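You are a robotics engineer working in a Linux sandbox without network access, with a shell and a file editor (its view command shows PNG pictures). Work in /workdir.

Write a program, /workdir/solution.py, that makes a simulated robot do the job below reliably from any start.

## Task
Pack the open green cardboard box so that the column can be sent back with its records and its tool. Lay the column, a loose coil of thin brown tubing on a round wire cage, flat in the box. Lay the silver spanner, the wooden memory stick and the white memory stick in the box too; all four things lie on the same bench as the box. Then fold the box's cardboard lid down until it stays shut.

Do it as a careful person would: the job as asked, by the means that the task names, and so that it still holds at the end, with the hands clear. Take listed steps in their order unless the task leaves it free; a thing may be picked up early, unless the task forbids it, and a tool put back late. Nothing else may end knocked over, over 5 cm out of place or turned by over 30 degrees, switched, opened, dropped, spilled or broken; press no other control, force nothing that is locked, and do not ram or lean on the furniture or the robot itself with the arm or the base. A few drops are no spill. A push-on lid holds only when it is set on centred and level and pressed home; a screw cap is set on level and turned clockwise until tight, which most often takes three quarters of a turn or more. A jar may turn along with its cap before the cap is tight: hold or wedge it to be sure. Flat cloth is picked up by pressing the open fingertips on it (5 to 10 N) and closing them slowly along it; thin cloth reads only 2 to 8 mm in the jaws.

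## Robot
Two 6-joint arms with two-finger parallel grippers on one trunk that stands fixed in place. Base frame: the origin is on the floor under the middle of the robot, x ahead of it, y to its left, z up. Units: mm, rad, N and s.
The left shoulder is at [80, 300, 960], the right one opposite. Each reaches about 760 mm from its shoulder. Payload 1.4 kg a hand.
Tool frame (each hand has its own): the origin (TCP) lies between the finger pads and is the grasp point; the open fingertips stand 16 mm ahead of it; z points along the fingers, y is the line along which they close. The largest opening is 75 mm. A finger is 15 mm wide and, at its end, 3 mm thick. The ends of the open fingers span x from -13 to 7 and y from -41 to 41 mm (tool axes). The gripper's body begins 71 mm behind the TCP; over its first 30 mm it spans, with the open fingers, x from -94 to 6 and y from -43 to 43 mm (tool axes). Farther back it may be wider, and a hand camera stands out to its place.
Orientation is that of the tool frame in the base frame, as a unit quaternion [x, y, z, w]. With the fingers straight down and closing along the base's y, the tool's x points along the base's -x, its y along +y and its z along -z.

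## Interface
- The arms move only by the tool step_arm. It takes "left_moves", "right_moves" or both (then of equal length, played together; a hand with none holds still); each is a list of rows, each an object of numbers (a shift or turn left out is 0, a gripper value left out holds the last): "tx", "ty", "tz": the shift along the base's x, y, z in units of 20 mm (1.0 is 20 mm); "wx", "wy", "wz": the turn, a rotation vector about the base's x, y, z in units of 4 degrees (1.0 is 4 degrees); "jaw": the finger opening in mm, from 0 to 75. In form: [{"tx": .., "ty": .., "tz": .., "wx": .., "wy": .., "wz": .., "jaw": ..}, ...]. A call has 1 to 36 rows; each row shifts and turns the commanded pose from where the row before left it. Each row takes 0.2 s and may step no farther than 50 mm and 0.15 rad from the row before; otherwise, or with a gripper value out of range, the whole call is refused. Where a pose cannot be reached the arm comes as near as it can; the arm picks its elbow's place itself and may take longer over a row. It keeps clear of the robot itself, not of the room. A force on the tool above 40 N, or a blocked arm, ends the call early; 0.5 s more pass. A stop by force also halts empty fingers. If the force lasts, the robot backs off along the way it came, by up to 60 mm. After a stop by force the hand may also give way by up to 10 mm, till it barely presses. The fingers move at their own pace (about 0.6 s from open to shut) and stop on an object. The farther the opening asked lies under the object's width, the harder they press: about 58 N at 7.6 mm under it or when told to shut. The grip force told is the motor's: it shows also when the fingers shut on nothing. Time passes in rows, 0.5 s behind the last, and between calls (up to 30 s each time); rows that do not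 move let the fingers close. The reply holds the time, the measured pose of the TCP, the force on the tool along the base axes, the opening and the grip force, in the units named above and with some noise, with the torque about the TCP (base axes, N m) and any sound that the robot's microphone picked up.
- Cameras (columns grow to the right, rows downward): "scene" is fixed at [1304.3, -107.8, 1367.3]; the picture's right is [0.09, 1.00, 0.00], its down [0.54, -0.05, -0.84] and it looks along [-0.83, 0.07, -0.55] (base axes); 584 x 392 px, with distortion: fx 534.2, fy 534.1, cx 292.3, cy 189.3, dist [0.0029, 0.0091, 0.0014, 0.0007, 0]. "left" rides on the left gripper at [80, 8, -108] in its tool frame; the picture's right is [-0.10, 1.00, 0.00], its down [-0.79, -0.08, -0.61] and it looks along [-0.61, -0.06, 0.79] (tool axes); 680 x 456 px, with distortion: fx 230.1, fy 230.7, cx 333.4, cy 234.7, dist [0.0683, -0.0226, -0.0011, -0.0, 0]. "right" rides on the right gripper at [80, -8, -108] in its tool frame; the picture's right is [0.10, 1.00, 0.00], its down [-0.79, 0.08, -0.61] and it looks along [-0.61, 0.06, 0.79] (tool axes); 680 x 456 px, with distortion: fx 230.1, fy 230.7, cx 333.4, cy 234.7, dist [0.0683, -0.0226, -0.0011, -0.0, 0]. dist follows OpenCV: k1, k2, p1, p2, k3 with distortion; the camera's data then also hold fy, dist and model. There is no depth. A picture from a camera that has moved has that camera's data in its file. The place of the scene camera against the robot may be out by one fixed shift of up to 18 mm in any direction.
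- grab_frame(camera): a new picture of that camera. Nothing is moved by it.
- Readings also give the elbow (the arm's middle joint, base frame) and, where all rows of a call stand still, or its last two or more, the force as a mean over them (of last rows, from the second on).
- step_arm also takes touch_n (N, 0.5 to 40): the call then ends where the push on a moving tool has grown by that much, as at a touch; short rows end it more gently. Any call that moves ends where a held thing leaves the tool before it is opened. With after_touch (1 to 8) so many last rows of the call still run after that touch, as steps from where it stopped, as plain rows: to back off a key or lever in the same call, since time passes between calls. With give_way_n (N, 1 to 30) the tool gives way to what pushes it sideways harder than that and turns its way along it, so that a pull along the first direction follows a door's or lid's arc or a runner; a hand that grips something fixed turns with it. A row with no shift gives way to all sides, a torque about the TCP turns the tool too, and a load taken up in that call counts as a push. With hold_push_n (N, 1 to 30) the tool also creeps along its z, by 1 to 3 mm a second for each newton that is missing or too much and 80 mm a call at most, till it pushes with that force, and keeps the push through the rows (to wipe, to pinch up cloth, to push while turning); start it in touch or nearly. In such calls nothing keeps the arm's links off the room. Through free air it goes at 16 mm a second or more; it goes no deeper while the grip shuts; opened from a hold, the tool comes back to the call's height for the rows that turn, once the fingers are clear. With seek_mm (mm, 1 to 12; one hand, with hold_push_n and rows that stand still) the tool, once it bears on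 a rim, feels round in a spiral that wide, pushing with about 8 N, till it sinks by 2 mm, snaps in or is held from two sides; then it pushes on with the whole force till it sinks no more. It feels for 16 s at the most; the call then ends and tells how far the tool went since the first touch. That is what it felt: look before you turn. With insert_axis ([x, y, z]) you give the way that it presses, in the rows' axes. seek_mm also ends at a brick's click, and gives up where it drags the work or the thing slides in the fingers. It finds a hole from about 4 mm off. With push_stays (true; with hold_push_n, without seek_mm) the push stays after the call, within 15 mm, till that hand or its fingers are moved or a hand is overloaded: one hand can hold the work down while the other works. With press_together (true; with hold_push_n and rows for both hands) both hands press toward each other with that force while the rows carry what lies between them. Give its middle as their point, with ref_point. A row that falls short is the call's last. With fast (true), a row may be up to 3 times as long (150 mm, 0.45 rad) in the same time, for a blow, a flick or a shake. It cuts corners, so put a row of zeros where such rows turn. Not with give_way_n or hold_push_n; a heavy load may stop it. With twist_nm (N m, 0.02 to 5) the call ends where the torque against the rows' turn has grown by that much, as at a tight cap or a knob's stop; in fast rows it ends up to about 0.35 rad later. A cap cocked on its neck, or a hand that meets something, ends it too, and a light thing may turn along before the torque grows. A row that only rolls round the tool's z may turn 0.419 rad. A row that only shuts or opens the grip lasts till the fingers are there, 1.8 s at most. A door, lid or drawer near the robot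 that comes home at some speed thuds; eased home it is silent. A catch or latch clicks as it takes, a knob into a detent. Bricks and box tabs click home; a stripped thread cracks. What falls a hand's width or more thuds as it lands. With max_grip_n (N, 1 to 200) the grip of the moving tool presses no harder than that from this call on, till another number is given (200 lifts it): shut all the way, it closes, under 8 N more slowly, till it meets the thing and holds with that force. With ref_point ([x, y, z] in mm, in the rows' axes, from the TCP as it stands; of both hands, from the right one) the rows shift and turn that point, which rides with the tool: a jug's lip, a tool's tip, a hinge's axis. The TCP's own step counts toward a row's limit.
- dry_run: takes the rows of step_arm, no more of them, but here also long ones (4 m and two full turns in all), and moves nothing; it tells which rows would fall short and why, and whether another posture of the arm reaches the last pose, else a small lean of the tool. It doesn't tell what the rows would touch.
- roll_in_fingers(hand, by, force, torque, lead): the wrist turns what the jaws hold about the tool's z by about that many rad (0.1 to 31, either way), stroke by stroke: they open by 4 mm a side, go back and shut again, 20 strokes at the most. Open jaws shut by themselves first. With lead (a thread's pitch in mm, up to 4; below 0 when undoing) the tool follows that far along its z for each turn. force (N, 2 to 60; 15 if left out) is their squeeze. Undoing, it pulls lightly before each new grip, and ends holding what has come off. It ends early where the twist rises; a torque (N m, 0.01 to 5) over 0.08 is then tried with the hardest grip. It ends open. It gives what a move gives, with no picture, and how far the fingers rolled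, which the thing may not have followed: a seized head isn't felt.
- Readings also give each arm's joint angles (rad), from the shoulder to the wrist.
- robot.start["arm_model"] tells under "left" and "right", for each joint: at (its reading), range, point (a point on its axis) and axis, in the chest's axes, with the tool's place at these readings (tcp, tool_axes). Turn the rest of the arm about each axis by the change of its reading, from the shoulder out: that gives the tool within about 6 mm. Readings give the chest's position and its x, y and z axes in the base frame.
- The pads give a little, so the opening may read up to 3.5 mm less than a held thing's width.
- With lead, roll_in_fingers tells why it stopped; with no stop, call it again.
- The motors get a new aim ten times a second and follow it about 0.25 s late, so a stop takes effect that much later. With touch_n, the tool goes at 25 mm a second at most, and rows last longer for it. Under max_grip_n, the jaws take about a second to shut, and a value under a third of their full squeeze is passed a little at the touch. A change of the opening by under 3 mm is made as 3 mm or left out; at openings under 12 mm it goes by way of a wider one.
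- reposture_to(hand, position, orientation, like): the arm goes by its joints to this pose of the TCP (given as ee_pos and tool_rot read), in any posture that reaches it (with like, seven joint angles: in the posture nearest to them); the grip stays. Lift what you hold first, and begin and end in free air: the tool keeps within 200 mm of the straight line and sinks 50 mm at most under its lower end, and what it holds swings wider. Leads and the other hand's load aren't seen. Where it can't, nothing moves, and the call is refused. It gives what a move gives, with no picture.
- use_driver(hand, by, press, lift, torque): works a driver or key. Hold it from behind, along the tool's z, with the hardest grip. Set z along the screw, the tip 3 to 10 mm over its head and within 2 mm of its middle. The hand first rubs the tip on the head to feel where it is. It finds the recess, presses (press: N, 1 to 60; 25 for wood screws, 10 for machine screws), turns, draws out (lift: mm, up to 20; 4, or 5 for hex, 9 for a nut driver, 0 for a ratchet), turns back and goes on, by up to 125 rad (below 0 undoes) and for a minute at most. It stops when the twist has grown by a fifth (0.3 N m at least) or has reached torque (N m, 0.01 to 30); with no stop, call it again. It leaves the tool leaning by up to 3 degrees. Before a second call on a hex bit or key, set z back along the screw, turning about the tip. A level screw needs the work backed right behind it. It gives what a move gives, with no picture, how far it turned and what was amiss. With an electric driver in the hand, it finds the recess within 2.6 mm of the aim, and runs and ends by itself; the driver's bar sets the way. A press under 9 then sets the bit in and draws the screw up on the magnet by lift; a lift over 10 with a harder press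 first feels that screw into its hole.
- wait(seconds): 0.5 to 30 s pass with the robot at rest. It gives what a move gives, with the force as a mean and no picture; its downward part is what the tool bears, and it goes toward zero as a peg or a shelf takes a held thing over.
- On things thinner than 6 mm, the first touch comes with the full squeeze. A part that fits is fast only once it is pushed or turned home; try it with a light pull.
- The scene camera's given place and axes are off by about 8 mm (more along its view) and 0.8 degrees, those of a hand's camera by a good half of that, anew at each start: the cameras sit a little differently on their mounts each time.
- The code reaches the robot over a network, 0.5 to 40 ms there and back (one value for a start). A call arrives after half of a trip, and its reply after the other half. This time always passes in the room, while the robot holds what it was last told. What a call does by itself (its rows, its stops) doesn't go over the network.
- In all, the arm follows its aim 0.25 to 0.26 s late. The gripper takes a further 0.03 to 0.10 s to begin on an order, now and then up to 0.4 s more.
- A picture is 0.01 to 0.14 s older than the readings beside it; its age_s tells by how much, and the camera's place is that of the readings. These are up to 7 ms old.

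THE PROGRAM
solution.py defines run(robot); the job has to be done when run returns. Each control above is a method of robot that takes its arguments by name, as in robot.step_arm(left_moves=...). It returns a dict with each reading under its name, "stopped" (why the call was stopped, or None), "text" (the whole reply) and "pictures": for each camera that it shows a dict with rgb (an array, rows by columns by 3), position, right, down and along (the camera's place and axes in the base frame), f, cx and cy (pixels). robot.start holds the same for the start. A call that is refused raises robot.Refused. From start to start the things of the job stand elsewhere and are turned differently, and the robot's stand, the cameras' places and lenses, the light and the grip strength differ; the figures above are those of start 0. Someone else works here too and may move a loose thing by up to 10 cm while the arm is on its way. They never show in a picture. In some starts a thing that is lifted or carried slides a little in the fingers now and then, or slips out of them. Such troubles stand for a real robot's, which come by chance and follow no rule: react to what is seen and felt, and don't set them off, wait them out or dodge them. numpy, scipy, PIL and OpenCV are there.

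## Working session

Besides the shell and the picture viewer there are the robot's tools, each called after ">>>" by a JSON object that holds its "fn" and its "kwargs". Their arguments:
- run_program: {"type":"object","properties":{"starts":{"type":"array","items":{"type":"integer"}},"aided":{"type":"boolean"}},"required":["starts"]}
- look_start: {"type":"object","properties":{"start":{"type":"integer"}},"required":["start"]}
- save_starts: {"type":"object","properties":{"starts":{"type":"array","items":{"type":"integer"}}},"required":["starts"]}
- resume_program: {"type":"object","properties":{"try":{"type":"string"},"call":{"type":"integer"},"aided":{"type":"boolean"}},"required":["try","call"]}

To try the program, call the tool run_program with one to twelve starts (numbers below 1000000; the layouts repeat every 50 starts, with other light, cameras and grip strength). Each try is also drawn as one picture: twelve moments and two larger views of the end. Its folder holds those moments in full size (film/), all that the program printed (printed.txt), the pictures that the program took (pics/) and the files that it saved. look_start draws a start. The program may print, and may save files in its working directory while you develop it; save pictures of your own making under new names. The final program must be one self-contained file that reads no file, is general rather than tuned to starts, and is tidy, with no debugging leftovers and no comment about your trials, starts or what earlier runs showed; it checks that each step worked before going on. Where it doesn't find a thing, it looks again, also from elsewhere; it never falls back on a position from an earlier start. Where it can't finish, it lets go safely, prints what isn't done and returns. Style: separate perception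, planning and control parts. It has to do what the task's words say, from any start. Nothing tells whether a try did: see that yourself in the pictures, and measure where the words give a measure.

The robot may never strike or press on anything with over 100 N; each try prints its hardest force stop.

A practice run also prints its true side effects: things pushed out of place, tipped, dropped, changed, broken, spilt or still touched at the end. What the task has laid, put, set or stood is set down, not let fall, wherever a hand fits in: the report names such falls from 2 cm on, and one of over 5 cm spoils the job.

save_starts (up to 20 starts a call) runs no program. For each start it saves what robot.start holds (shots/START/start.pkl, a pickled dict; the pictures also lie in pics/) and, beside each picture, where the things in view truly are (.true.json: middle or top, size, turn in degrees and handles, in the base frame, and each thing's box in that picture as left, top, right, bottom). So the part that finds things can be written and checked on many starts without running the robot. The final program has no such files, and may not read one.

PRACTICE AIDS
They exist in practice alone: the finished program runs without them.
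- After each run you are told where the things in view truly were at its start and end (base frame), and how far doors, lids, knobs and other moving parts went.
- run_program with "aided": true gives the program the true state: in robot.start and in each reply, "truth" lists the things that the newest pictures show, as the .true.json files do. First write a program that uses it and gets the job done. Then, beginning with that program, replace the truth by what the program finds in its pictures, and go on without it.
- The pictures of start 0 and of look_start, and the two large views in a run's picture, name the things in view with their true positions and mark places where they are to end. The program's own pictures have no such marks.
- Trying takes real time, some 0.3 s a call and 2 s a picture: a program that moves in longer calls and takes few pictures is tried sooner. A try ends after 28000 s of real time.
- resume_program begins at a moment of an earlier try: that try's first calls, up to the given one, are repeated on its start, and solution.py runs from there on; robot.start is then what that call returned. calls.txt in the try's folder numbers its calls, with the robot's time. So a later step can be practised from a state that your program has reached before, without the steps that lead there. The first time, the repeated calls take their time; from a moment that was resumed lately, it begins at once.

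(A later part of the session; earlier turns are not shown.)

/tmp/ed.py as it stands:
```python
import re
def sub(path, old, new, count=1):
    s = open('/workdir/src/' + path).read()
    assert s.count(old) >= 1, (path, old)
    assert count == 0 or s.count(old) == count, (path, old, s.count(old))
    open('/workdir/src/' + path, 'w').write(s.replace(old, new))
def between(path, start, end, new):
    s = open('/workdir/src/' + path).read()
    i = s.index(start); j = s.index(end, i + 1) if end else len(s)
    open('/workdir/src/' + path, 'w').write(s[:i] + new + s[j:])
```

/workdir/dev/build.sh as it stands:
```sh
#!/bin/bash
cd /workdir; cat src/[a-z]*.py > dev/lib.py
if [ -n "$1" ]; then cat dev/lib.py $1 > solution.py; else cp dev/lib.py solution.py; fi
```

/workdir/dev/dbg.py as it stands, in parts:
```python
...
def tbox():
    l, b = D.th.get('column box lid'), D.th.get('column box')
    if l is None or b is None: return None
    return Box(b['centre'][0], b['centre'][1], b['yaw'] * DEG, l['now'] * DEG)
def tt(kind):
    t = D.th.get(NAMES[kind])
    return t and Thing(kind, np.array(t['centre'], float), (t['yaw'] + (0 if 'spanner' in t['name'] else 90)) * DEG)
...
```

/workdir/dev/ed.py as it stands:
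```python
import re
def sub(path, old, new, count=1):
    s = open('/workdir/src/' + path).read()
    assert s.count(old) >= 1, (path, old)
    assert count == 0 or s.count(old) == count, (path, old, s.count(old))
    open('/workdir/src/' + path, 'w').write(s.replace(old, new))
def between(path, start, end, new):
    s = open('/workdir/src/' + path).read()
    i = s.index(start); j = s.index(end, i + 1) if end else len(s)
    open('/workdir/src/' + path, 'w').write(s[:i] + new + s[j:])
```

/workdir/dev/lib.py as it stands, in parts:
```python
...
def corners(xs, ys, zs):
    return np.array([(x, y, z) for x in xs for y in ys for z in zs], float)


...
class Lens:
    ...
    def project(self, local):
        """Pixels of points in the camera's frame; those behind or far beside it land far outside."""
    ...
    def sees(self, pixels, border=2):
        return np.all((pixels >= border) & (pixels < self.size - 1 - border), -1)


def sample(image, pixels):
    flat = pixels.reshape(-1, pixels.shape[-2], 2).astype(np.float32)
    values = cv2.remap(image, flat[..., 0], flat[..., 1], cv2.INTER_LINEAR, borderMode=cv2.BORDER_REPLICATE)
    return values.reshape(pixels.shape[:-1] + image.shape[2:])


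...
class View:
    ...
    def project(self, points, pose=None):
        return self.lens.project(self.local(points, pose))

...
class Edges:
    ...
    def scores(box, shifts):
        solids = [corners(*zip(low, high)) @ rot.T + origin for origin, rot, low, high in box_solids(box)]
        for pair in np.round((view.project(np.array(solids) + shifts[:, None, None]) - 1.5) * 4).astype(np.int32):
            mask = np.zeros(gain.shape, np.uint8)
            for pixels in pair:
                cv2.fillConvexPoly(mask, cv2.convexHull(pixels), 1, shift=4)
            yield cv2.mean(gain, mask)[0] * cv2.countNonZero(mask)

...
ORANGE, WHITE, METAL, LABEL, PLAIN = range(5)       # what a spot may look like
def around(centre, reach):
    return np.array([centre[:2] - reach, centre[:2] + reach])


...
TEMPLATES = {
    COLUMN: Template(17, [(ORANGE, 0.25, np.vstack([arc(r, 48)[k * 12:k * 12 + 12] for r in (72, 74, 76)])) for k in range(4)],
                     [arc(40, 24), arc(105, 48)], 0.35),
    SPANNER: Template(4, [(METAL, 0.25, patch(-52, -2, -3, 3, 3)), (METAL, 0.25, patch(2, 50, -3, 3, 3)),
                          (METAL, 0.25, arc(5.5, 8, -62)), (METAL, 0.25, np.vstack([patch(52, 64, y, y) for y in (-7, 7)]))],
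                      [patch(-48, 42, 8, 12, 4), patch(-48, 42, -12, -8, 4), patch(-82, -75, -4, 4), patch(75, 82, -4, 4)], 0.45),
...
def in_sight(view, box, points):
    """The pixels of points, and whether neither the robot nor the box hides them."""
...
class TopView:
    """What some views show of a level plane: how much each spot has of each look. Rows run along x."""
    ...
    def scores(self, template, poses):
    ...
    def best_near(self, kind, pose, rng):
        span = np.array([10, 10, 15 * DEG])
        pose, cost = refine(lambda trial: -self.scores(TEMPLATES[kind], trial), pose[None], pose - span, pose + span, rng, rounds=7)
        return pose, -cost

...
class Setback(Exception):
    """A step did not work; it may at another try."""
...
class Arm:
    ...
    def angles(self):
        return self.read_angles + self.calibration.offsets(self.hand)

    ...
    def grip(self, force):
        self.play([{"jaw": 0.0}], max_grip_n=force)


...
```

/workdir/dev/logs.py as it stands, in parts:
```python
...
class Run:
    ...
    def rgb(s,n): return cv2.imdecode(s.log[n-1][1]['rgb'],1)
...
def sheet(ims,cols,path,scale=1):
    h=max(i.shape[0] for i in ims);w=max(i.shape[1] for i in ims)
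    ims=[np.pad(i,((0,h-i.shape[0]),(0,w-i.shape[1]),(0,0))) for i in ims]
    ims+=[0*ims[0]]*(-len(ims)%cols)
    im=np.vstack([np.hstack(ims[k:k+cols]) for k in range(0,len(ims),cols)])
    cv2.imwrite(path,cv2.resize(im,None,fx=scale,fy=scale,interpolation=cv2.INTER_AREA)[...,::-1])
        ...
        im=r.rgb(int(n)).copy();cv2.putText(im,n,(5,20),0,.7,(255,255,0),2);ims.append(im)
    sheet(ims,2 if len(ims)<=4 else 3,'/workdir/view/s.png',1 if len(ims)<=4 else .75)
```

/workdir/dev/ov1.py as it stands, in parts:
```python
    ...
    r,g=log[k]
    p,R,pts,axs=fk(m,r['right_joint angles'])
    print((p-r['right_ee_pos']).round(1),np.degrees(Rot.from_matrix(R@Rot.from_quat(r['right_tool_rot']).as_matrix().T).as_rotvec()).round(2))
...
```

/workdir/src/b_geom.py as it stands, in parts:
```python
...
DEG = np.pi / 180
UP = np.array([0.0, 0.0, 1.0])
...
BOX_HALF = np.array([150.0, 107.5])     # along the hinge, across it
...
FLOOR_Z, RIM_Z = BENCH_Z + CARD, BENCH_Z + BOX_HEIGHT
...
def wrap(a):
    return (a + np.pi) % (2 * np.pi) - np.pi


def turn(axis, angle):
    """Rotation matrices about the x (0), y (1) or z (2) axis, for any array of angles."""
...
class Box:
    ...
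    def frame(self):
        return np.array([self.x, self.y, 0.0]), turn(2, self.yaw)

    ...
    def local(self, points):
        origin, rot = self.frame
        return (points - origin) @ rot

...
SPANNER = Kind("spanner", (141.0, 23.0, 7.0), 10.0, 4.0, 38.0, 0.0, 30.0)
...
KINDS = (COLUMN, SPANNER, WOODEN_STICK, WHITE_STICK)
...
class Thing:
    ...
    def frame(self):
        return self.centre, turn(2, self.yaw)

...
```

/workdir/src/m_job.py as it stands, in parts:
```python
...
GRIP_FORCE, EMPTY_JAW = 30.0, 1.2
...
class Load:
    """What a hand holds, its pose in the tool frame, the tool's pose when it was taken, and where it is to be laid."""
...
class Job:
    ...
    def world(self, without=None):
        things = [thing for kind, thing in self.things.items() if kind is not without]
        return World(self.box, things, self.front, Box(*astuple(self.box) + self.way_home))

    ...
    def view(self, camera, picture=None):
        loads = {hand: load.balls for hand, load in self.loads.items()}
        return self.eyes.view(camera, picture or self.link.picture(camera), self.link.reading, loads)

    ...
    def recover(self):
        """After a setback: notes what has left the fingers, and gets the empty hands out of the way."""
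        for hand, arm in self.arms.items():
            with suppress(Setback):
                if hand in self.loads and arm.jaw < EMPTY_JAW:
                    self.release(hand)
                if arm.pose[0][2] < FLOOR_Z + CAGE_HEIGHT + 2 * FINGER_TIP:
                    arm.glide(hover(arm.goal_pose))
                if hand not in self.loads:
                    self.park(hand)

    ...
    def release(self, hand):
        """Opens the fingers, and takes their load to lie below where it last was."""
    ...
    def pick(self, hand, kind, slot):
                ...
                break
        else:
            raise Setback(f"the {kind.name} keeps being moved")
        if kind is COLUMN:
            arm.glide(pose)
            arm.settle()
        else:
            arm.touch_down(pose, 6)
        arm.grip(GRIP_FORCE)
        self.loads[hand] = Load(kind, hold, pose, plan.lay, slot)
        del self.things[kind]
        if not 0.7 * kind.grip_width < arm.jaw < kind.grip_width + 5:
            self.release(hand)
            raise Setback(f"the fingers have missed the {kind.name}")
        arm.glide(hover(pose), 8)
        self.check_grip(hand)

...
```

```bash
cd /workdir; cat > /tmp/e3.py <<'EOF'
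import sys; sys.path.insert(0,'/workdir/dev')
from ed import *
sub('m_job.py','''        arm.grip(GRIP_FORCE)
        self.loads[hand] = Load(kind, hold, pose, plan.lay, slot)
''','''        arm.grip(GRIP_FORCE)
        if arm.jaw < EMPTY_JAW:
            raise Setback(f"the fingers have missed the {kind.name}")
        self.loads[hand] = Load(kind, hold, pose, plan.lay, slot)
''')
sub('m_job.py','''            self.release(hand)
            raise Setback(f"the fingers have missed the {kind.name}")''','''            self.release(hand)
            raise Setback(f"the fingers have not got a good hold of the {kind.name}")''')
EOF
python /tmp/e3.py; dev/build.sh dev/dbg.py; cd dev; cat > x9.py <<'EOF'
from logs import *
np.set_printoptions(precision=2,suppress=True,linewidth=200)
r=Run('013_start16');v=r.view(41);th=tt(r.th,SPANNER);b=r.E.box;tb=tbox(r.th);c=b.world(tb.local(th.centre))
known=[x for kk,x in r.things.items() if kk is not SPANNER]
print(c,th.yaw/DEG,r.things)
top=TopView([v],b,around(c,110),754,known)
rng=np.random.default_rng(0)
for fl in (0,np.pi):
    for d in (-24,-16,-8,0,8,16,24):
        p=np.array([*(c[:2]+d*np.array([np.cos(th.yaw),np.sin(th.yaw)])),th.yaw+fl])
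        q,s=top.best_near(SPANNER,p,rng)
        print(fl>0,d,top.scores(TEMPLATES[SPANNER],p[None]),(q[:2]-c[:2])@turn(2,th.yaw)[:2,:2],wrap(q[2]-th.yaw)/DEG,round(s,2))
px,seen=in_sight(v,b,top.points);col=sample(v.colour,px)
ims=[np.clip(col*200,0,255).astype(np.uint8)]+[np.repeat((top.maps[...,k]*255).astype(np.uint8)[...,None],3,2) for k in (METAL,PLAIN,-1)]
sheet(ims,2,'/workdir/view/s.png',1);im=cv2.imread('/workdir/view/s.png');cv2.imwrite('/workdir/view/s.png',cv2.resize(im,None,fx=3,fy=3))
EOF
OMP_NUM_THREADS=1 python x9.py
```

```text
[ 587.65 -435.38  753.  ] 59.99999999999999 {Kind(name='wooden memory stick', size=(64.0, 21.0, 10.0), grip_width=21.0, grip_height=10.0, opening=44.0, grip_at=-4.0, grip_range=10.0): Thing(kind=Kind(name='wooden memory stick', size=(64.0, 21.0, 10.0), grip_width=21.0, grip_height=10.0, opening=44.0, grip_at=-4.0, grip_range=10.0), centre=array([ 488.63, -411.83,  755.  ]), yaw=np.float64(5.452715598681902)), Kind(name='spanner', size=(141.0, 23.0, 7.0), grip_width=10.0, grip_height=4.0, opening=38.0, grip_at=0.0, grip_range=30.0): Thing(kind=Kind(name='spanner', size=(141.0, 23.0, 7.0), grip_width=10.0, grip_height=4.0, opening=38.0, grip_at=0.0, grip_range=30.0), centre=array([ 586.92, -437.57,  753.5 ]), yaw=np.float64(1.0740488593907553)), Kind(name='white memory stick', size=(45.0, 19.0, 8.0), grip_width=19.0, grip_height=8.0, opening=42.0, grip_at=-4.0, grip_range=4.0): Thing(kind=Kind(name='white memory stick', size=(45.0, 19.0, 8.0), grip_width=19.0, grip_height=8.0, opening=42.0, grip_at=-4.0, grip_range=4.0), centre=array([ 403.28, -439.79,  754.  ]), yaw=np.float64(3.286253916346298)), Kind(name='column', size=(168.0, 168.0, 34.0), grip_width=20.0, grip_height=34.0, opening=52.0, grip_at=0.0, grip_range=0.0): Thing(kind=Kind(name='column',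 size=(168.0, 168.0, 34.0), grip_width=20.0, grip_height=34.0, opening=52.0, grip_at=0.0, grip_range=0.0), centre=array([521.99,  70.97, 770.  ]), yaw=np.float64(4.608198983915779))}
False -24 [-0.34] [-23.86  11.39] -6.153862919098145 0.01
False -16 [-0.37] [-19.45   9.55] -3.655492710017015 0.0
False -8 [-0.38] [-2.31  1.13] 14.999999999999982 0.02
False 0 [-0.28] [7.27 7.41] -4.435010786074082 0.04
False 8 [-0.2] [15.03  6.93] -4.853953710477278 0.08
False 16 [-0.2] [15.    4.11] -14.999999999999982 0.08
False 24 [-0.23] [15.5   6.64] -4.5307287850303855 0.07
True -24 [-0.36] [-19.03  10.04] 176.56518625275814 0.01
True -16 [-0.37] [-18.92   9.86] 176.21387773919207 0.01
True -8 [-0.34] [-1.99 -0.96] -165.0 0.03
True 0 [-0.22] [ -3.66 -13.66] -179.58853476442772 0.34
True 8 [-0.14] [  4.34 -13.66] -179.58884954057794 0.56
True 16 [-0.17] [ 12.34 -13.66] 177.3077458884245 0.37
True 24 [-0.23] [23.64 11.34] -173.97344690642146 -0.0
```

View /workdir/view/s.png

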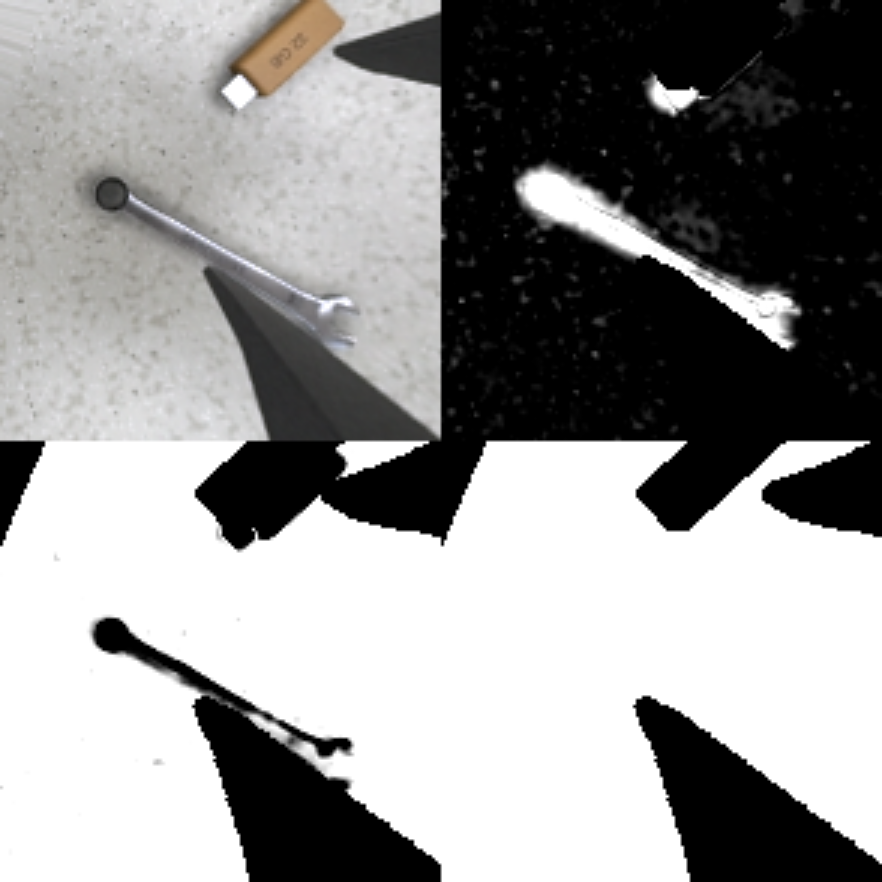

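```bash
cd /workdir; sed -n 1,30p runs/013_start16/trace.txt | cut -c1-170; grep -n -A42 "pack spanner" runs/013_start16/trace.txt | cut -c1-170 | head -75
```

```text
[    0 c0 p0] survey
[    0 c2 p2]    fit left ok  n65 0.92 s2 err [-6.8 -0.3 -0.8  0.2] off [-0.1  0.1  0.1  2.7 -0.8  2. ] doubt 10.9
[    0 c3 p3]    fit right ok  n108 1.00 s3 err [-3.1  1.9 -0.5  0.3] off [-0.1  0.1  0.1  2.3 -2.   1.6] doubt 5.5
[    3 c4 p3]    travel right p [ 338.3 -450.   969.5] miss [-1.8 -0.  -0.5] F [3.0, -0.5, 0.5] jaw 74.9 clear 100 3s
[    8 c5 p3]    travel left p [560.6  97.7 983.5] miss [ 1.8  0.7 -1.5] F [-9.2, 1.8, -3.3] jaw 74.9 clear 85 5s
[    8 c7 p5]    fit left ok  n159 0.95 s10 err [-2.   3.6 -0.3  0.9] off [-0.5 -0.1 -0.1  3.5 -1.6  0.6] doubt 2.1
[   13 c8 p5]    travel left p [ 497.8   32.6 1003.8] miss [-0.6  0.2 -0.1] F [1.2, 0.0, 0.8] jaw 74.9 clear 75 4s
[   13 c10 p7]    fit left ok  n141 0.99 s4 err [-2.1  3.6 -0.3  0.6] off [-0.5 -0.1 -0.2  3.8 -1.8  0.8] doubt 1.7
[   18 c11 p7]    travel left p [337.1 447.1 970.3] miss [-2.9 -3.   0.3] F [4.9, 1.9, 1.6] jaw 74.9 clear 99 5s
[   21 c12 p7]    travel right p [ 434.5 -265.5  979.4] miss [-1.   0.  -4.4] F [-1.9, 0.5, 0.0] jaw 74.9 clear 59 4s
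[   21 c14 p9]    fit right ok  n201 0.96 s5 err [-0.5  2.4 -0.1  0.6] off [-0.  -0.1  0.1  2.6 -2.1  1.3] doubt 3.9
[   26 c15 p9]    travel right p [ 453.5 -254.5  958.3] miss [ 1.7 -0.2 -1.4] F [-0.6, 1.8, 0.8] jaw 74.9 clear 56 4s
[   26 c17 p11]    fit right ok  n116 0.89 s8 err [0.3 1.3 0.  0.5] off [-0.3 -0.   0.1  2.5 -2.2  0.8] doubt 2.6
[   28 c18 p11]    travel right p [ 433.9 -252.   931.3] miss [-0.3 -0.1  2.5] F [1.0, 0.0, -2.9] jaw 74.9 clear 77 3s
[   28 c20 p13]    fit right ok  n164 0.98 s5 err [0.2 1.3 0.1 0.5] off [-0.2 -0.1 -0.1  2.7 -2.   1.1] doubt 2.3
[   34 c21 p13]    travel right p [ 340.9 -449.7  971. ] miss [0.9 0.3 1.1] F [1.0, 0.3, -2.1] jaw 74.9 clear 101 6s
[   34 c22 p14]    spot column ['s', 'l', 'r', 'l', 'l', 'r', 'r', 'r'] 0.63 [607.9 341.3] err [3. 3.] yaw -3
[   34 c22 p14]    spot wooden memory stick ['s', 'l', 'r', 'l', 'l', 'r', 'r', 'r'] 0.59 [ 481.5 -400.2] err [-9.8 11.6] yaw -173
[   34 c22 p14]    spot spanner ['s', 'l', 'r', 'l', 'l', 'r', 'r', 'r'] 0.78 [ 583.6 -439.3] err [-2.8 -1.5] yaw -179
[   34 c22 p14]    spot white memory stick ['s', 'l', 'r', 'l', 'l', 'r', 'r', 'r'] 0.51 [ 414.5 -440. ] err [11.1 -1.1] yaw 175
[   34 c22 p14] pack column
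[   34 c24 p16]    fit left ok  n125 0.95 s4 err [ 0.2  1.  -0.   0.4] off [-0.3  0.3 -0.3  3.5 -1.6  0.8] doubt 3.2
[   34 c25 p17]    fit right ok  n61 0.98 s2 err [0.7 1.1 0.  0.4] off [-0.3 -0.1 -0.   2.9 -2.1  0.8] doubt 2.8
[   34 c25 p17]    spot column ['s', 'l', 'r'] 0.61 [600.9 340.6] err [-4.5  2.6] yaw 3
[   34 c25 p17]    spot wooden memory stick ['s', 'l', 'r'] 0.73 [ 490.6 -414.1] err [-1.3 -2.1] yaw -2
[   34 c25 p17]    spot spanner ['s', 'l', 'r'] 0.82 [ 586.1 -438. ] err [-0.7 -0. ] yaw -2
[   34 c25 p17]    spot white memory stick ['s', 'l', 'r'] 0.64 [ 406.7 -441.9] err [ 2.9 -2.8] yaw 8
[   34 c25 p17]    plan_stage left (-1, -0.5) 16
[   34 c25 p17]    plan_legs 0 [('left', array([148.5, -49.3, 838. ]))]
[   34 c25 p17] slide_leg left [ 500.    40.  -134.    80.3]
80:[  145 c92 p36] pack spanner
81-[  145 c94 p38]    fit left ok  n70 1.00 s2 err [-0.6  3.3  0.2  0.9] off [-0.5  0.5  0.2  2.8 -1.7  1.1] doubt 1.2
82-[  145 c95 p39]    fit right ok  n99 0.90 s0 err [-0.6  3.2  0.2  0.9] off [-0.3 -0.2  0.3  3.  -2.2  0.9] doubt 2.3
83-[  145 c95 p39]    spot wooden memory stick ['s', 'l', 'r'] 0.72 [ 488.6 -411.8] err [-3.6 -2. ] yaw 0
84-[  145 c95 p39]    spot spanner ['s', 'l', 'r'] 0.78 [ 586.9 -437.6] err [-0.4 -2.1] yaw 2
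85-[  145 c95 p39]    spot white memory stick ['s', 'l', 'r'] 0.72 [ 403.3 -439.8] err [-1.  -2.6] yaw 4
86-[  145 c95 p39]    plan_stage right None 4
87-[  145 c95 p39] pick right spanner None
88-[  145 c95 p39]    plan_transfer 2+2 grasp [61.3 10.3 -2.6] -0.44 lay [ 81.2 -20.9] [-44.1   0.5   0.5]
89-[  155 c96 p39]    travel left p [339.8 449.6 971.2] miss [-0.3 -0.4  1.2] F [1.3, 0.9, 0.1] jaw 74.4 clear 104 10s
90-[  158 c97 p39]    travel right p [ 548.6 -458.4  838.1] miss [ 1.4 -3.  -0.6] F [-13.0, 2.8, -1.4] jaw 74.9 clear 50 3s
91-[  158 c99 p41]    fit right BAD n15 0.68 s1 err [-0.7  3.2  0.3  0.8] off [-0.3 -0.2  0.3  3.  -2.2  0.9] doubt 2.8
92-[  158 c99 p41]    spot spanner ['r'] 0.72 [ 603.7 -439.3] err [16.1 -3.9] yaw -178
93-[  158 c99 p41]    plan_transfer 4+2 grasp [63.2 11.2 -6. ] 0.49 lay [ 80.  -19.2] [135.9  -0.8  -1.1]
94-[  161 c100 p41]    travel right p [ 591.9 -452.8  803.4] miss [-1.4  1.4 -4.1] F [8.8, -2.0, 0.5] jaw 36.0 clear 32 3s
95-[  161 c102 p43]    fit right ok  n49 1.00 s2 err [-0.8  3.1  0.3  0.9] off [-0.4  0.1  0.1  2.8 -2.2  0.9] doubt 2.7
96-[  161 c102 p43]    is_there True [0.46, 0.42, 0.45]
97-[  166 c107 p43]    settle right p [ 594.5 -452.3  773.1] miss [-0.4  0.7 -1.4] F [-10.5, 2.7, 0.3] jaw 36.0
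98-[  168 c109 p43]    touch_down right p [ 595.7 -452.7  771.4] miss [ 0.5  0.1 10. ] F [0.8, -1.0, 5.1] jaw 36.0
99-[  170 c110 p43]    grip right p [ 595.9 -452.4  769.8] miss [0.7 0.5 8.4] F [-9.0, 1.9, 2.6] jaw 0.0
100-[  170 c111 p43]    open right p [ 596.4 -452.6  770. ] miss [1.2 0.3 8.7] F [-4.5, 1.5, 1.7] jaw 24.0
101-[  170 c111 p43] SETBACK the fingers have missed the spanner
102-[  170 c111 p43] recover
103-[  178 c115 p43]    travel right p [ 335.9 -448.7  969.4] miss [-4.1  1.2 -0.7] F [4.9, -3.0, 1.9] jaw 74.9 clear 101 4s
104:[  178 c115 p43] pack spanner
105-[  178 c117 p45]    fit left ok  n137 0.99 s4 err [-1.2  2.8  0.4  0.7] off [-0.5  0.6  0.3  2.6 -1.5  0.9] doubt 2.1
106-[  178 c118 p46]    fit right ok  n108 0.89 s1 err [-1.2  2.7  0.4  0.9] off [-0.3  0.1  0.1  2.8 -2.2  0.8] doubt 2.3
107-[  178 c118 p46]    spot wooden memory stick ['s', 'l', 'r'] 0.69 [ 488.4 -412.4] err [-4.3 -2.1] yaw 0
108-[  178 c118 p46]    spot spanner ['s', 'l', 'r'] 0.80 [ 602.8 -445.7] err [-0.1 -3.1] yaw 2
109-[  178 c118 p46]    spot white memory stick ['s', 'l', 'r'] 0.72 [ 403. -440.] err [-1.8 -2.1] yaw 5
110-[  178 c118 p46]    plan_stage right None 7
111-[  178 c118 p46] pick right spanner None
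112-[  178 c118 p46]    plan_transfer 3+3 grasp [-117.9    1.2    5.9] 0.30 lay [ 89.6 -21.4] [152.9   0.3   3.9]
113-[  189 c119 p46]    travel right p [ 583.6 -422.4  837.5] miss [-0.1 -1.5 -3.6] F [-14.4, 4.4, -0.7] jaw 74.9 clear 51 11s
114-[  189 c121 p48]    fit right BAD n0 0.00 s0 err [-1.2  2.8  0.4  0.9] off [-0.3  0.1  0.1  2.8 -2.2  0.8] doubt 2.5
115-[  189 c121 p48]    spot spanner ['r'] 0.89 [ 605.9 -443.7] err [ 3.2 -1.1] yaw -0
116-[  189 c121 p48]    plan_transfer 3+3 grasp [-118.9    0.5    6.2] 0.29 lay [ 92.2 -24.8] [162.7  -0.5   4. ]
117-[  192 c122 p48]    travel right p [ 609.2 -436.3  803.2] miss [ 1.9 -0.9 -3.3] F [10.3, -3.5, 0.3] jaw 35.8 clear 32 4s
118-[  192 c124 p50]    fit right BAD n0 0.00 s0 err [-1.2  2.8  0.4  0.8] off [-0.3  0.1  0.1  2.8 -2.2  0.8] doubt 2.6
119-[  192 c124 p50]    is_there True [0.78, 0.46, 0.79]
120-[  195 c126 p50]    settle right p [ 607.9 -436.4  775.1] miss [-0.2 -0.5  1.4] F [5.2, -1.3, 1.3] jaw 35.8
121-[  197 c128 p50]    touch_down right p [ 605.7 -435.8  765.8] miss [-2.6  0.2  4.9] F [-8.3, 2.2, 3.3] jaw 35.8
122-[  199 c129 p50]    grip right p [ 608.2 -436.9  764.6] miss [-0.1 -1.   3.8] F [-13.3, 4.4, 1.7] jaw 10.1
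123-[  201 c131 p50] lay right
124-[  201 c132 p51]    plan_lay [ 92.2 -24.8] [162.7  -0.5   4. ]
125-[  214 c136 p51]    travel right p [448.7  49.6 903.1] miss [ 0.3 -0.4  0.8] F [1.5, -0.1, 2.0] jaw 10.1 clear 29 12s
126-[  214 c138 p53]    fit right ok  n45 1.00 s1 err [-1.1  2.9  0.4  0.8] off [-0.4  0.2  0.1  3.  -2.2  0.8] doubt 1.4
127-[  219 c142 p53]    travel right p [409.   -3.3 812.5] miss [1.4 2.1 1.3] F [4.2, 4.9, 0.6] jaw 10.1 clear 12 5s
128-[  221 c144 p53]    settle right p [407.7  -5.3 778.6] miss [0.3 0.7 0.4] F [-0.3, -0.1, 0.3] jaw 10.1
129-[  223 c146 p53]    touch_down right p [406.5  -6.4 772. ] miss [-0.9 -0.3  3.6] F [-4.2, -1.5, 3.2] jaw 10.1
130-[  224 c147 p53]    open right p [406.   -6.3 771.1] miss [-1.4 -0.2  2.7] F [-3.3, -3.2, 1.8] jaw 24.0
131-[  232 c153 p53]    travel right p [402.6  63.7 901.9] miss [0.8 0.6 1.3] F [3.5, 1.9, -0.7] jaw 74.9 clear 51 5s
132-[  232 c155 p55]    fit right ok  n62 0.93 s4 err [-1.2  3.1  0.4  0.9] off [-0.4  0.1  0.1  3.1 -2.1  0.9] doubt 1.3
133-[  232 c155 p55]    spot spanner ['r'] 0.50 [424.1 -10.5] err [9. 1.] yaw -179
134-[  232 c155 p55] pack wooden memory stick
135-[  232 c157 p57]    fit left ok  n72 0.96 s1 err [-1.3  3.   0.4  0.9] off [-0.4  0.7  0.3  2.5 -1.5  0.8] doubt 2.3
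136-[  232 c158 p58]    fit right ok  n62 0.94 s1 err [-1.4  3.2  0.4  0.9] off [-0.4  0.1  0.1  3.1 -2.   0.9] doubt 1.3
137-[  232 c158 p58]    spot wooden memory stick ['s', 'l', 'r'] 0.65 [ 488.4 -398.9] err [-4.7 10.9] yaw 173
138-[  232 c158 p58]    spot white memory stick ['s', 'l', 'r'] 0.61 [ 415.4 -438. ] err [10.1 -0.4] yaw -179
139-[  232 c158 p58]    plan_stage right None 3
140-[  232 c158 p58] pick right wooden memory stick None
141-[  232 c158 p58]    plan_transfer 1+2 grasp [-56.   22.1  -0.2] -0.06 lay [-25.8 -16.4] [-129.1    0.2   -0.2]
142-[  248 c161 p58]    travel right p [ 495.3 -395.7  852. ] miss [-0.2  0.3  0.1] F [0.4, 0.0, -0.7] jaw 74.9 clear 82 16s
143-[  248 c163 p60]    fit right BAD n0 0.00 s0 err [-1.3  3.1  0.4  0.9] off [-0.4  0.1  0.1  3.1 -2.   0.9] doubt 2.0
144-[  248 c163 p60]    spot wooden memory stick ['r'] 0.96 [ 489.8 -410.8] err [-3.  -0.9] yaw -0
145-[  248 c163 p60]    plan_transfer 1+2 grasp [-47.3  21.2  -0.5] 0.07 lay [-31.9 -15.7] [61.  -1.2 -0.5]
146-[  250 c164 p60]    travel right p [ 482.3 -401.5  807.1] miss [-0.5  1.4  0.1] F [3.0, -2.1, 1.0] jaw 44.9 clear 38 3s
```

```bash
cd /workdir; cat src/d1_track.py src/d4_eyes.py
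```

```text
# ======================================================================================
# Perception: where cameras, hands and box truly are
# ======================================================================================

class Calibration:
    """An iterated Kalman filter over the cameras' mounts, the arms' errors and the box's pose."""

    MOUNT = {"scene": slice(0, 6), "left": slice(6, 12), "right": slice(12, 18)}
    ARM = {"left": slice(18, 27), "right": slice(27, 36)}   # the joints' zero errors, then the TCP's error at the start
    BOX, SLACK = slice(36, 40), slice(40, 46)               # the slack is one picture's own error of pose
    AT_REST, ANYWHERE = np.array([0.3, 0.3, 0.1 * DEG, 0.3 * DEG]), np.array([40, 40, 10 * DEG, 15 * DEG])
    POSTURE = np.array([*np.array([0.05, 0.08, 0.08, 0.15, 0.1, 0.1]) * DEG, 0.3, 0.3, 0.3])     # change from picture to picture

    def __init__(self, start):
        chest = np.array(start["chest position"])
        self.nominal = {hand: Kinematics(start["arm_model"][hand], chest) for hand in HANDS}
        self.first_poses = {hand: read_pose(start, hand) for hand in HANDS}
        self.first_angles = {hand: self.nominal[hand].inverse(*self.first_poses[hand])[0] for hand in HANDS}
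        self.mounts = {hand: chained(inverted(self.first_poses[hand]), told_pose(start["pictures"][hand])) for hand in HANDS}
        mount, arm = [3, 3, 5.5] + [0.4 * DEG] * 3, [*np.array([0.6, 0.6, 0.7, 3.5, 2, 2.5]) * DEG, 5, 7, 3]
        self.mean = np.zeros(46)
        self.cov = np.diag(np.r_[[12] * 3, [0.9 * DEG] * 3, mount, mount, arm, arm, np.ones(10)] ** 2)

    @property
    def box(self):
        return Box(*self.mean[self.BOX])

    def offsets(self, hand):
        """True angles less read ones."""
        return self.mean[self.ARM[hand]][:6]

    def base_shift(self, hand, state):
        errors = state[self.ARM[hand]]
        return self.first_poses[hand][0] + errors[6:] - self.nominal[hand].forward(self.first_angles[hand] + errors[:6])[0]

    def kinematics(self, hand):
        """The arm as it truly stands; it goes with true angles."""
        true = copy(self.nominal[hand])
        true.base = true.base + self.base_shift(hand, self.mean)
        true.low, true.high = true.low + self.offsets(hand), true.high + self.offsets(hand)
        return true

    def tool_pose(self, hand, read_angles, state):
        p, rot = self.nominal[hand].forward(read_angles + state[self.ARM[hand]][:6])
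        return p + self.base_shift(hand, state), rot

    def mount(self, hand, state):
        return shifted(self.mounts[hand], state[self.MOUNT[hand]])

    def camera_pose(self, view, state=None):
        state, camera = self.mean if state is None else state, view.camera
        if camera == "scene":
            return shifted(view.told, state[self.MOUNT[camera]] + 0.3 * state[self.SLACK])
        return shifted(chained(self.tool_pose(camera, view.angles[camera], state), self.mount(camera, state)), state[self.SLACK])

    def doubt(self, hand, read_angles):
        """The standard error of the TCP's place relative to the box."""
        def place(state):
            return Box(*state[self.BOX]).local(self.tool_pose(hand, read_angles, state)[0])

        slopes = np.array([place(self.mean + step) - place(self.mean) for step in np.eye(len(self.mean)) * 1e-4]) / 1e-4
        return float(np.sqrt(np.trace(slopes.T @ self.cov @ slopes)))

    def fit(self, camera, mean, cov, measure, reaches):
        """Fits to what measure(state, reach) finds. Gives the result, its share of the outline and its surprise."""
        mean, cov = mean.copy(), cov.copy()
        mean[self.SLACK], cov[self.SLACK], cov[:, self.SLACK] = 0, 0, 0
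        cov[self.SLACK, self.SLACK] = np.diag(np.repeat([0.7, 0.15 * DEG], 3) ** 2)
        prior, steps, state = np.linalg.inv(cov), np.diag(1e-2 * np.sqrt(np.diag(cov))), mean
        used = np.r_[self.MOUNT[camera], self.ARM.get(camera, slice(0, 0)), self.BOX, self.SLACK]
        for reach in reaches:
            misses, expected = measure(state, reach)
            for _ in range(2):
                now = misses(state)
                slopes = np.zeros((len(now), len(state)))
                for k in used:
                    slopes[:, k] = (misses(state + steps[k]) - now) / steps[k, k]
                weights = 1 / (1 + (now / max(0.7, reach / 5)) ** 2) / max(1.3, reach / 6) ** 2
                info = prior + slopes.T * weights @ slopes
                state = state - np.linalg.solve(info, slopes.T @ (weights * now) + prior @ (state - mean))
        close = int(np.sum(np.abs(misses(state)) < 1))
        return Fit(state, np.linalg.inv(info), close, close / max(expected, 1), float((state - mean) @ prior @ (state - mean)))

    def fit_box(self, view, guess=None):
        """Fits to the box's outline: with the box at rest, or with the box anywhere near a guess."""
        mean, cov = self.mean.copy(), self.cov.copy()
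        cov[self.BOX, self.BOX] += np.diag((self.AT_REST if guess is None else self.ANYWHERE) ** 2)
        if guess is not None:
            mean[self.BOX] = astuple(guess)
        if view.camera in HANDS:
            cov[self.ARM[view.camera], self.ARM[view.camera]] += np.diag(self.POSTURE ** 2)

        def measure(state, reach):
            view.pose = self.camera_pose(view, state)
            edges = find_edges(view, Box(*state[self.BOX]), reach)
            return lambda s: edges.misses(view, self.camera_pose(view, s), Box(*s[self.BOX])), edges.expected

        return self.fit(view.camera, mean, cov, measure, (20, 10, 5, 3) if view.camera == "scene" else (45, 30, 15, 8, 4, 3))

    def fit_fingers(self, view):
        def measure(state, reach):
            points, pixels, normals, expected = find_fingers(view, self.mount(view.camera, state), reach)
            return lambda s: np.sum((view.project(points, self.mount(view.camera, s)) - pixels) * normals, -1), expected

        return self.fit(view.camera, self.mean, self.cov, measure, (25, 15, 8, 4, 2))

    def adopt(self, fit):
        self.mean, self.cov = fit.state.copy(), fit.cov
        self.mean[self.SLACK] = 0


@dataclass
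class Fit:
    state: np.ndarray
    cov: np.ndarray
    count: int                          # points of the outline that were found where the fit puts them
    share: float
    surprise: float                     # squared Mahalanobis distance from what was expected

    @property
    def good(self):
        return self.count >= 25 and self.share > 0.55 and self.surprise < 40


# ======================================================================================
# Perception: pictures as calibrated views
# ======================================================================================

class Eyes:
    """Turns pictures into calibrated views, and keeps track of the box."""

    def __init__(self, start):
        self.calibration = Calibration(start)
        self.whites = {}
        self.mount_known, self.box_known = set(), False

    @property
    def box(self):
        return self.calibration.box

    def view(self, camera, picture, reading, loads):
        """A view in which the arms and their loads (balls in the tool frame) are masked."""
        white = bench_colour(picture)
        if white is not None or camera not in self.whites:
            self.whites[camera] = np.percentile(picture["rgb"], 95, axis=(0, 1)).astype(np.float32) if white is None else white
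        poses = {hand: read_pose(reading, hand) for hand in HANDS}
        if camera in HANDS:
            poses[camera] = chained(told_pose(picture), inverted(self.calibration.mounts[camera]))
        angles = {hand: self.calibration.nominal[hand].inverse(*poses[hand])[0] for hand in HANDS}
        view = View(camera, picture, self.whites[camera], angles, {hand: reading[hand + "_gripper_width"] for hand in HANDS})
        if camera in HANDS and camera not in self.mount_known:
            fit = self.calibration.fit_fingers(view)
            if fit.good and fit.share > 0.65:
                self.calibration.adopt(fit)
                self.mount_known.add(camera)
        view.pose = self.calibration.camera_pose(view)
        for hand in HANDS:
            kin, q = self.calibration.kinematics(hand), angles[hand] + self.calibration.offsets(hand)
            p, rot = kin.forward(q)
            if hand in loads:
                view.hide_balls(loads[hand][:, :3] @ rot.T + p, loads[hand][:, 3] + 6)
            if hand == camera:
                view.hide_solids([solid @ rot.T + p for solid in hand_solids(view.jaws[hand])], 4 if hand in self.mount_known else 12)
            else:
                centres, radii = arm_balls(kin, q, hand_balls(view.jaws[hand]))
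                view.hide_balls(centres, radii + 8)
        return view

    def settle(self, view, fit):
        """Takes a fit over if it is good."""
        if fit.good:
            self.calibration.adopt(fit)
        view.pose = self.calibration.camera_pose(view)
        return fit.good

    def follow_box(self, view):
        """Whether the view shows the box where it is thought to be."""
        return self.settle(view, self.calibration.fit_box(view))

    def track_box(self, view, guesses):
        """Whether the view shows the box: near one of the guesses if there are any, or at rest, or anywhere."""
        box, fits = self.box, []
        if self.box_known:
            fits = [self.calibration.fit_box(view, guess) for guess in guesses or [None]]
            if not any(fit.good and fit.share > 0.8 for fit in fits):
                fits += [self.calibration.fit_box(view, replace(box, lid=lid)) for lid in {0, box.lid, LID_AJAR}]
        if not any(fit.good and fit.share > 0.65 for fit in fits):
            lids = {0, LID_AJAR, max(box.lid, LID_AJAR)} if self.box_known else [LID_AJAR]
            fits += [self.calibration.fit_box(view, guess) for guess in guess_box(view, lids)]
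        merits = [fit.good * fit.count * fit.share for fit in fits]
        merits[0] *= 1.15               # what was expected is preferred
        found = self.settle(view, fits[np.argmax(merits)])
        self.box_known |= found
        return found
```

```bash
cd /workdir/dev; cat > ov3.py <<'EOF'
from logs import *
np.set_printoptions(precision=1,suppress=True,linewidth=200)
r=Run(sys.argv[1]);ims=[]
for n in map(int,sys.argv[2:]):
    v=r.view(n);im=r.rgb(n).copy();tb=tbox(r.th);b=r.E.box
    for k in KINDS:
        t=tt(r.th,k)
        if t is None: continue
        L,W,H=k.size
        pts=np.array([[-L/2,-W/2,0],[L/2,-W/2,0],[L/2,W/2,0],[-L/2,W/2,0]])@t.frame[1].T+t.centre
        pts=b.world(tb.local(pts));loc=v.local(pts)
        if loc[:,2].min()>20 and v.lens.sees(v.lens.project(loc)).any(): cv2.polylines(im,[v.lens.project(loc).astype(np.int32)],True,(255,0,0),1)
    for z in (750,RIM_Z):
        e=np.linspace(-1,1,30);pts=b.world(np.vstack([corners(e,(-1,1),[0]),corners((-1,1),e,[0])])*[*BOX_HALF,1]+z*UP);loc=v.local(pts);px=v.lens.project(loc)
        for p in px[(loc[:,2]>20)&v.lens.sees(px)]: cv2.circle(im,tuple(int(a) for a in p),1,(255,255,0),-1)
    cv2.putText(im,str(n),(5,20),0,.7,(255,255,0),2);ims.append(im)
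    print(n,v.camera,v.angles.get(v.camera,np.zeros(1))/DEG,r.log[n-1][1].get('age_s'),r.log[n-1][2].get(v.camera+'_joint angles'))
sheet(ims,2,'/workdir/view/s.png',1)
EOF
OMP_NUM_THREADS=1 python ov3.py 013_start16 41 43 48 50
```

```text
41 right [-15.   65.8  20.8  91.7  -4.3 -77.5] 0.044 [-0.262, 1.152, 0.0, 0.593, 1.358, 1.496, -1.354]
43 right [-14.2  66.9  26.3  76.1  -7.6 -78.8] 0.035 [-0.248, 1.171, 0.0, 0.691, 1.091, 1.438, -1.375]
48 right [-17.7  64.6  23.1  88.2   1.8  99.3] 0.017 [-0.307, 1.131, 0.0, 0.646, 1.297, 1.602, 1.735]
50 right [-17.5  67.4  26.3  77.1   4.2 100.3] 0.035 [-0.305, 1.178, 0.0, 0.691, 1.107, 1.644, 1.751]
```

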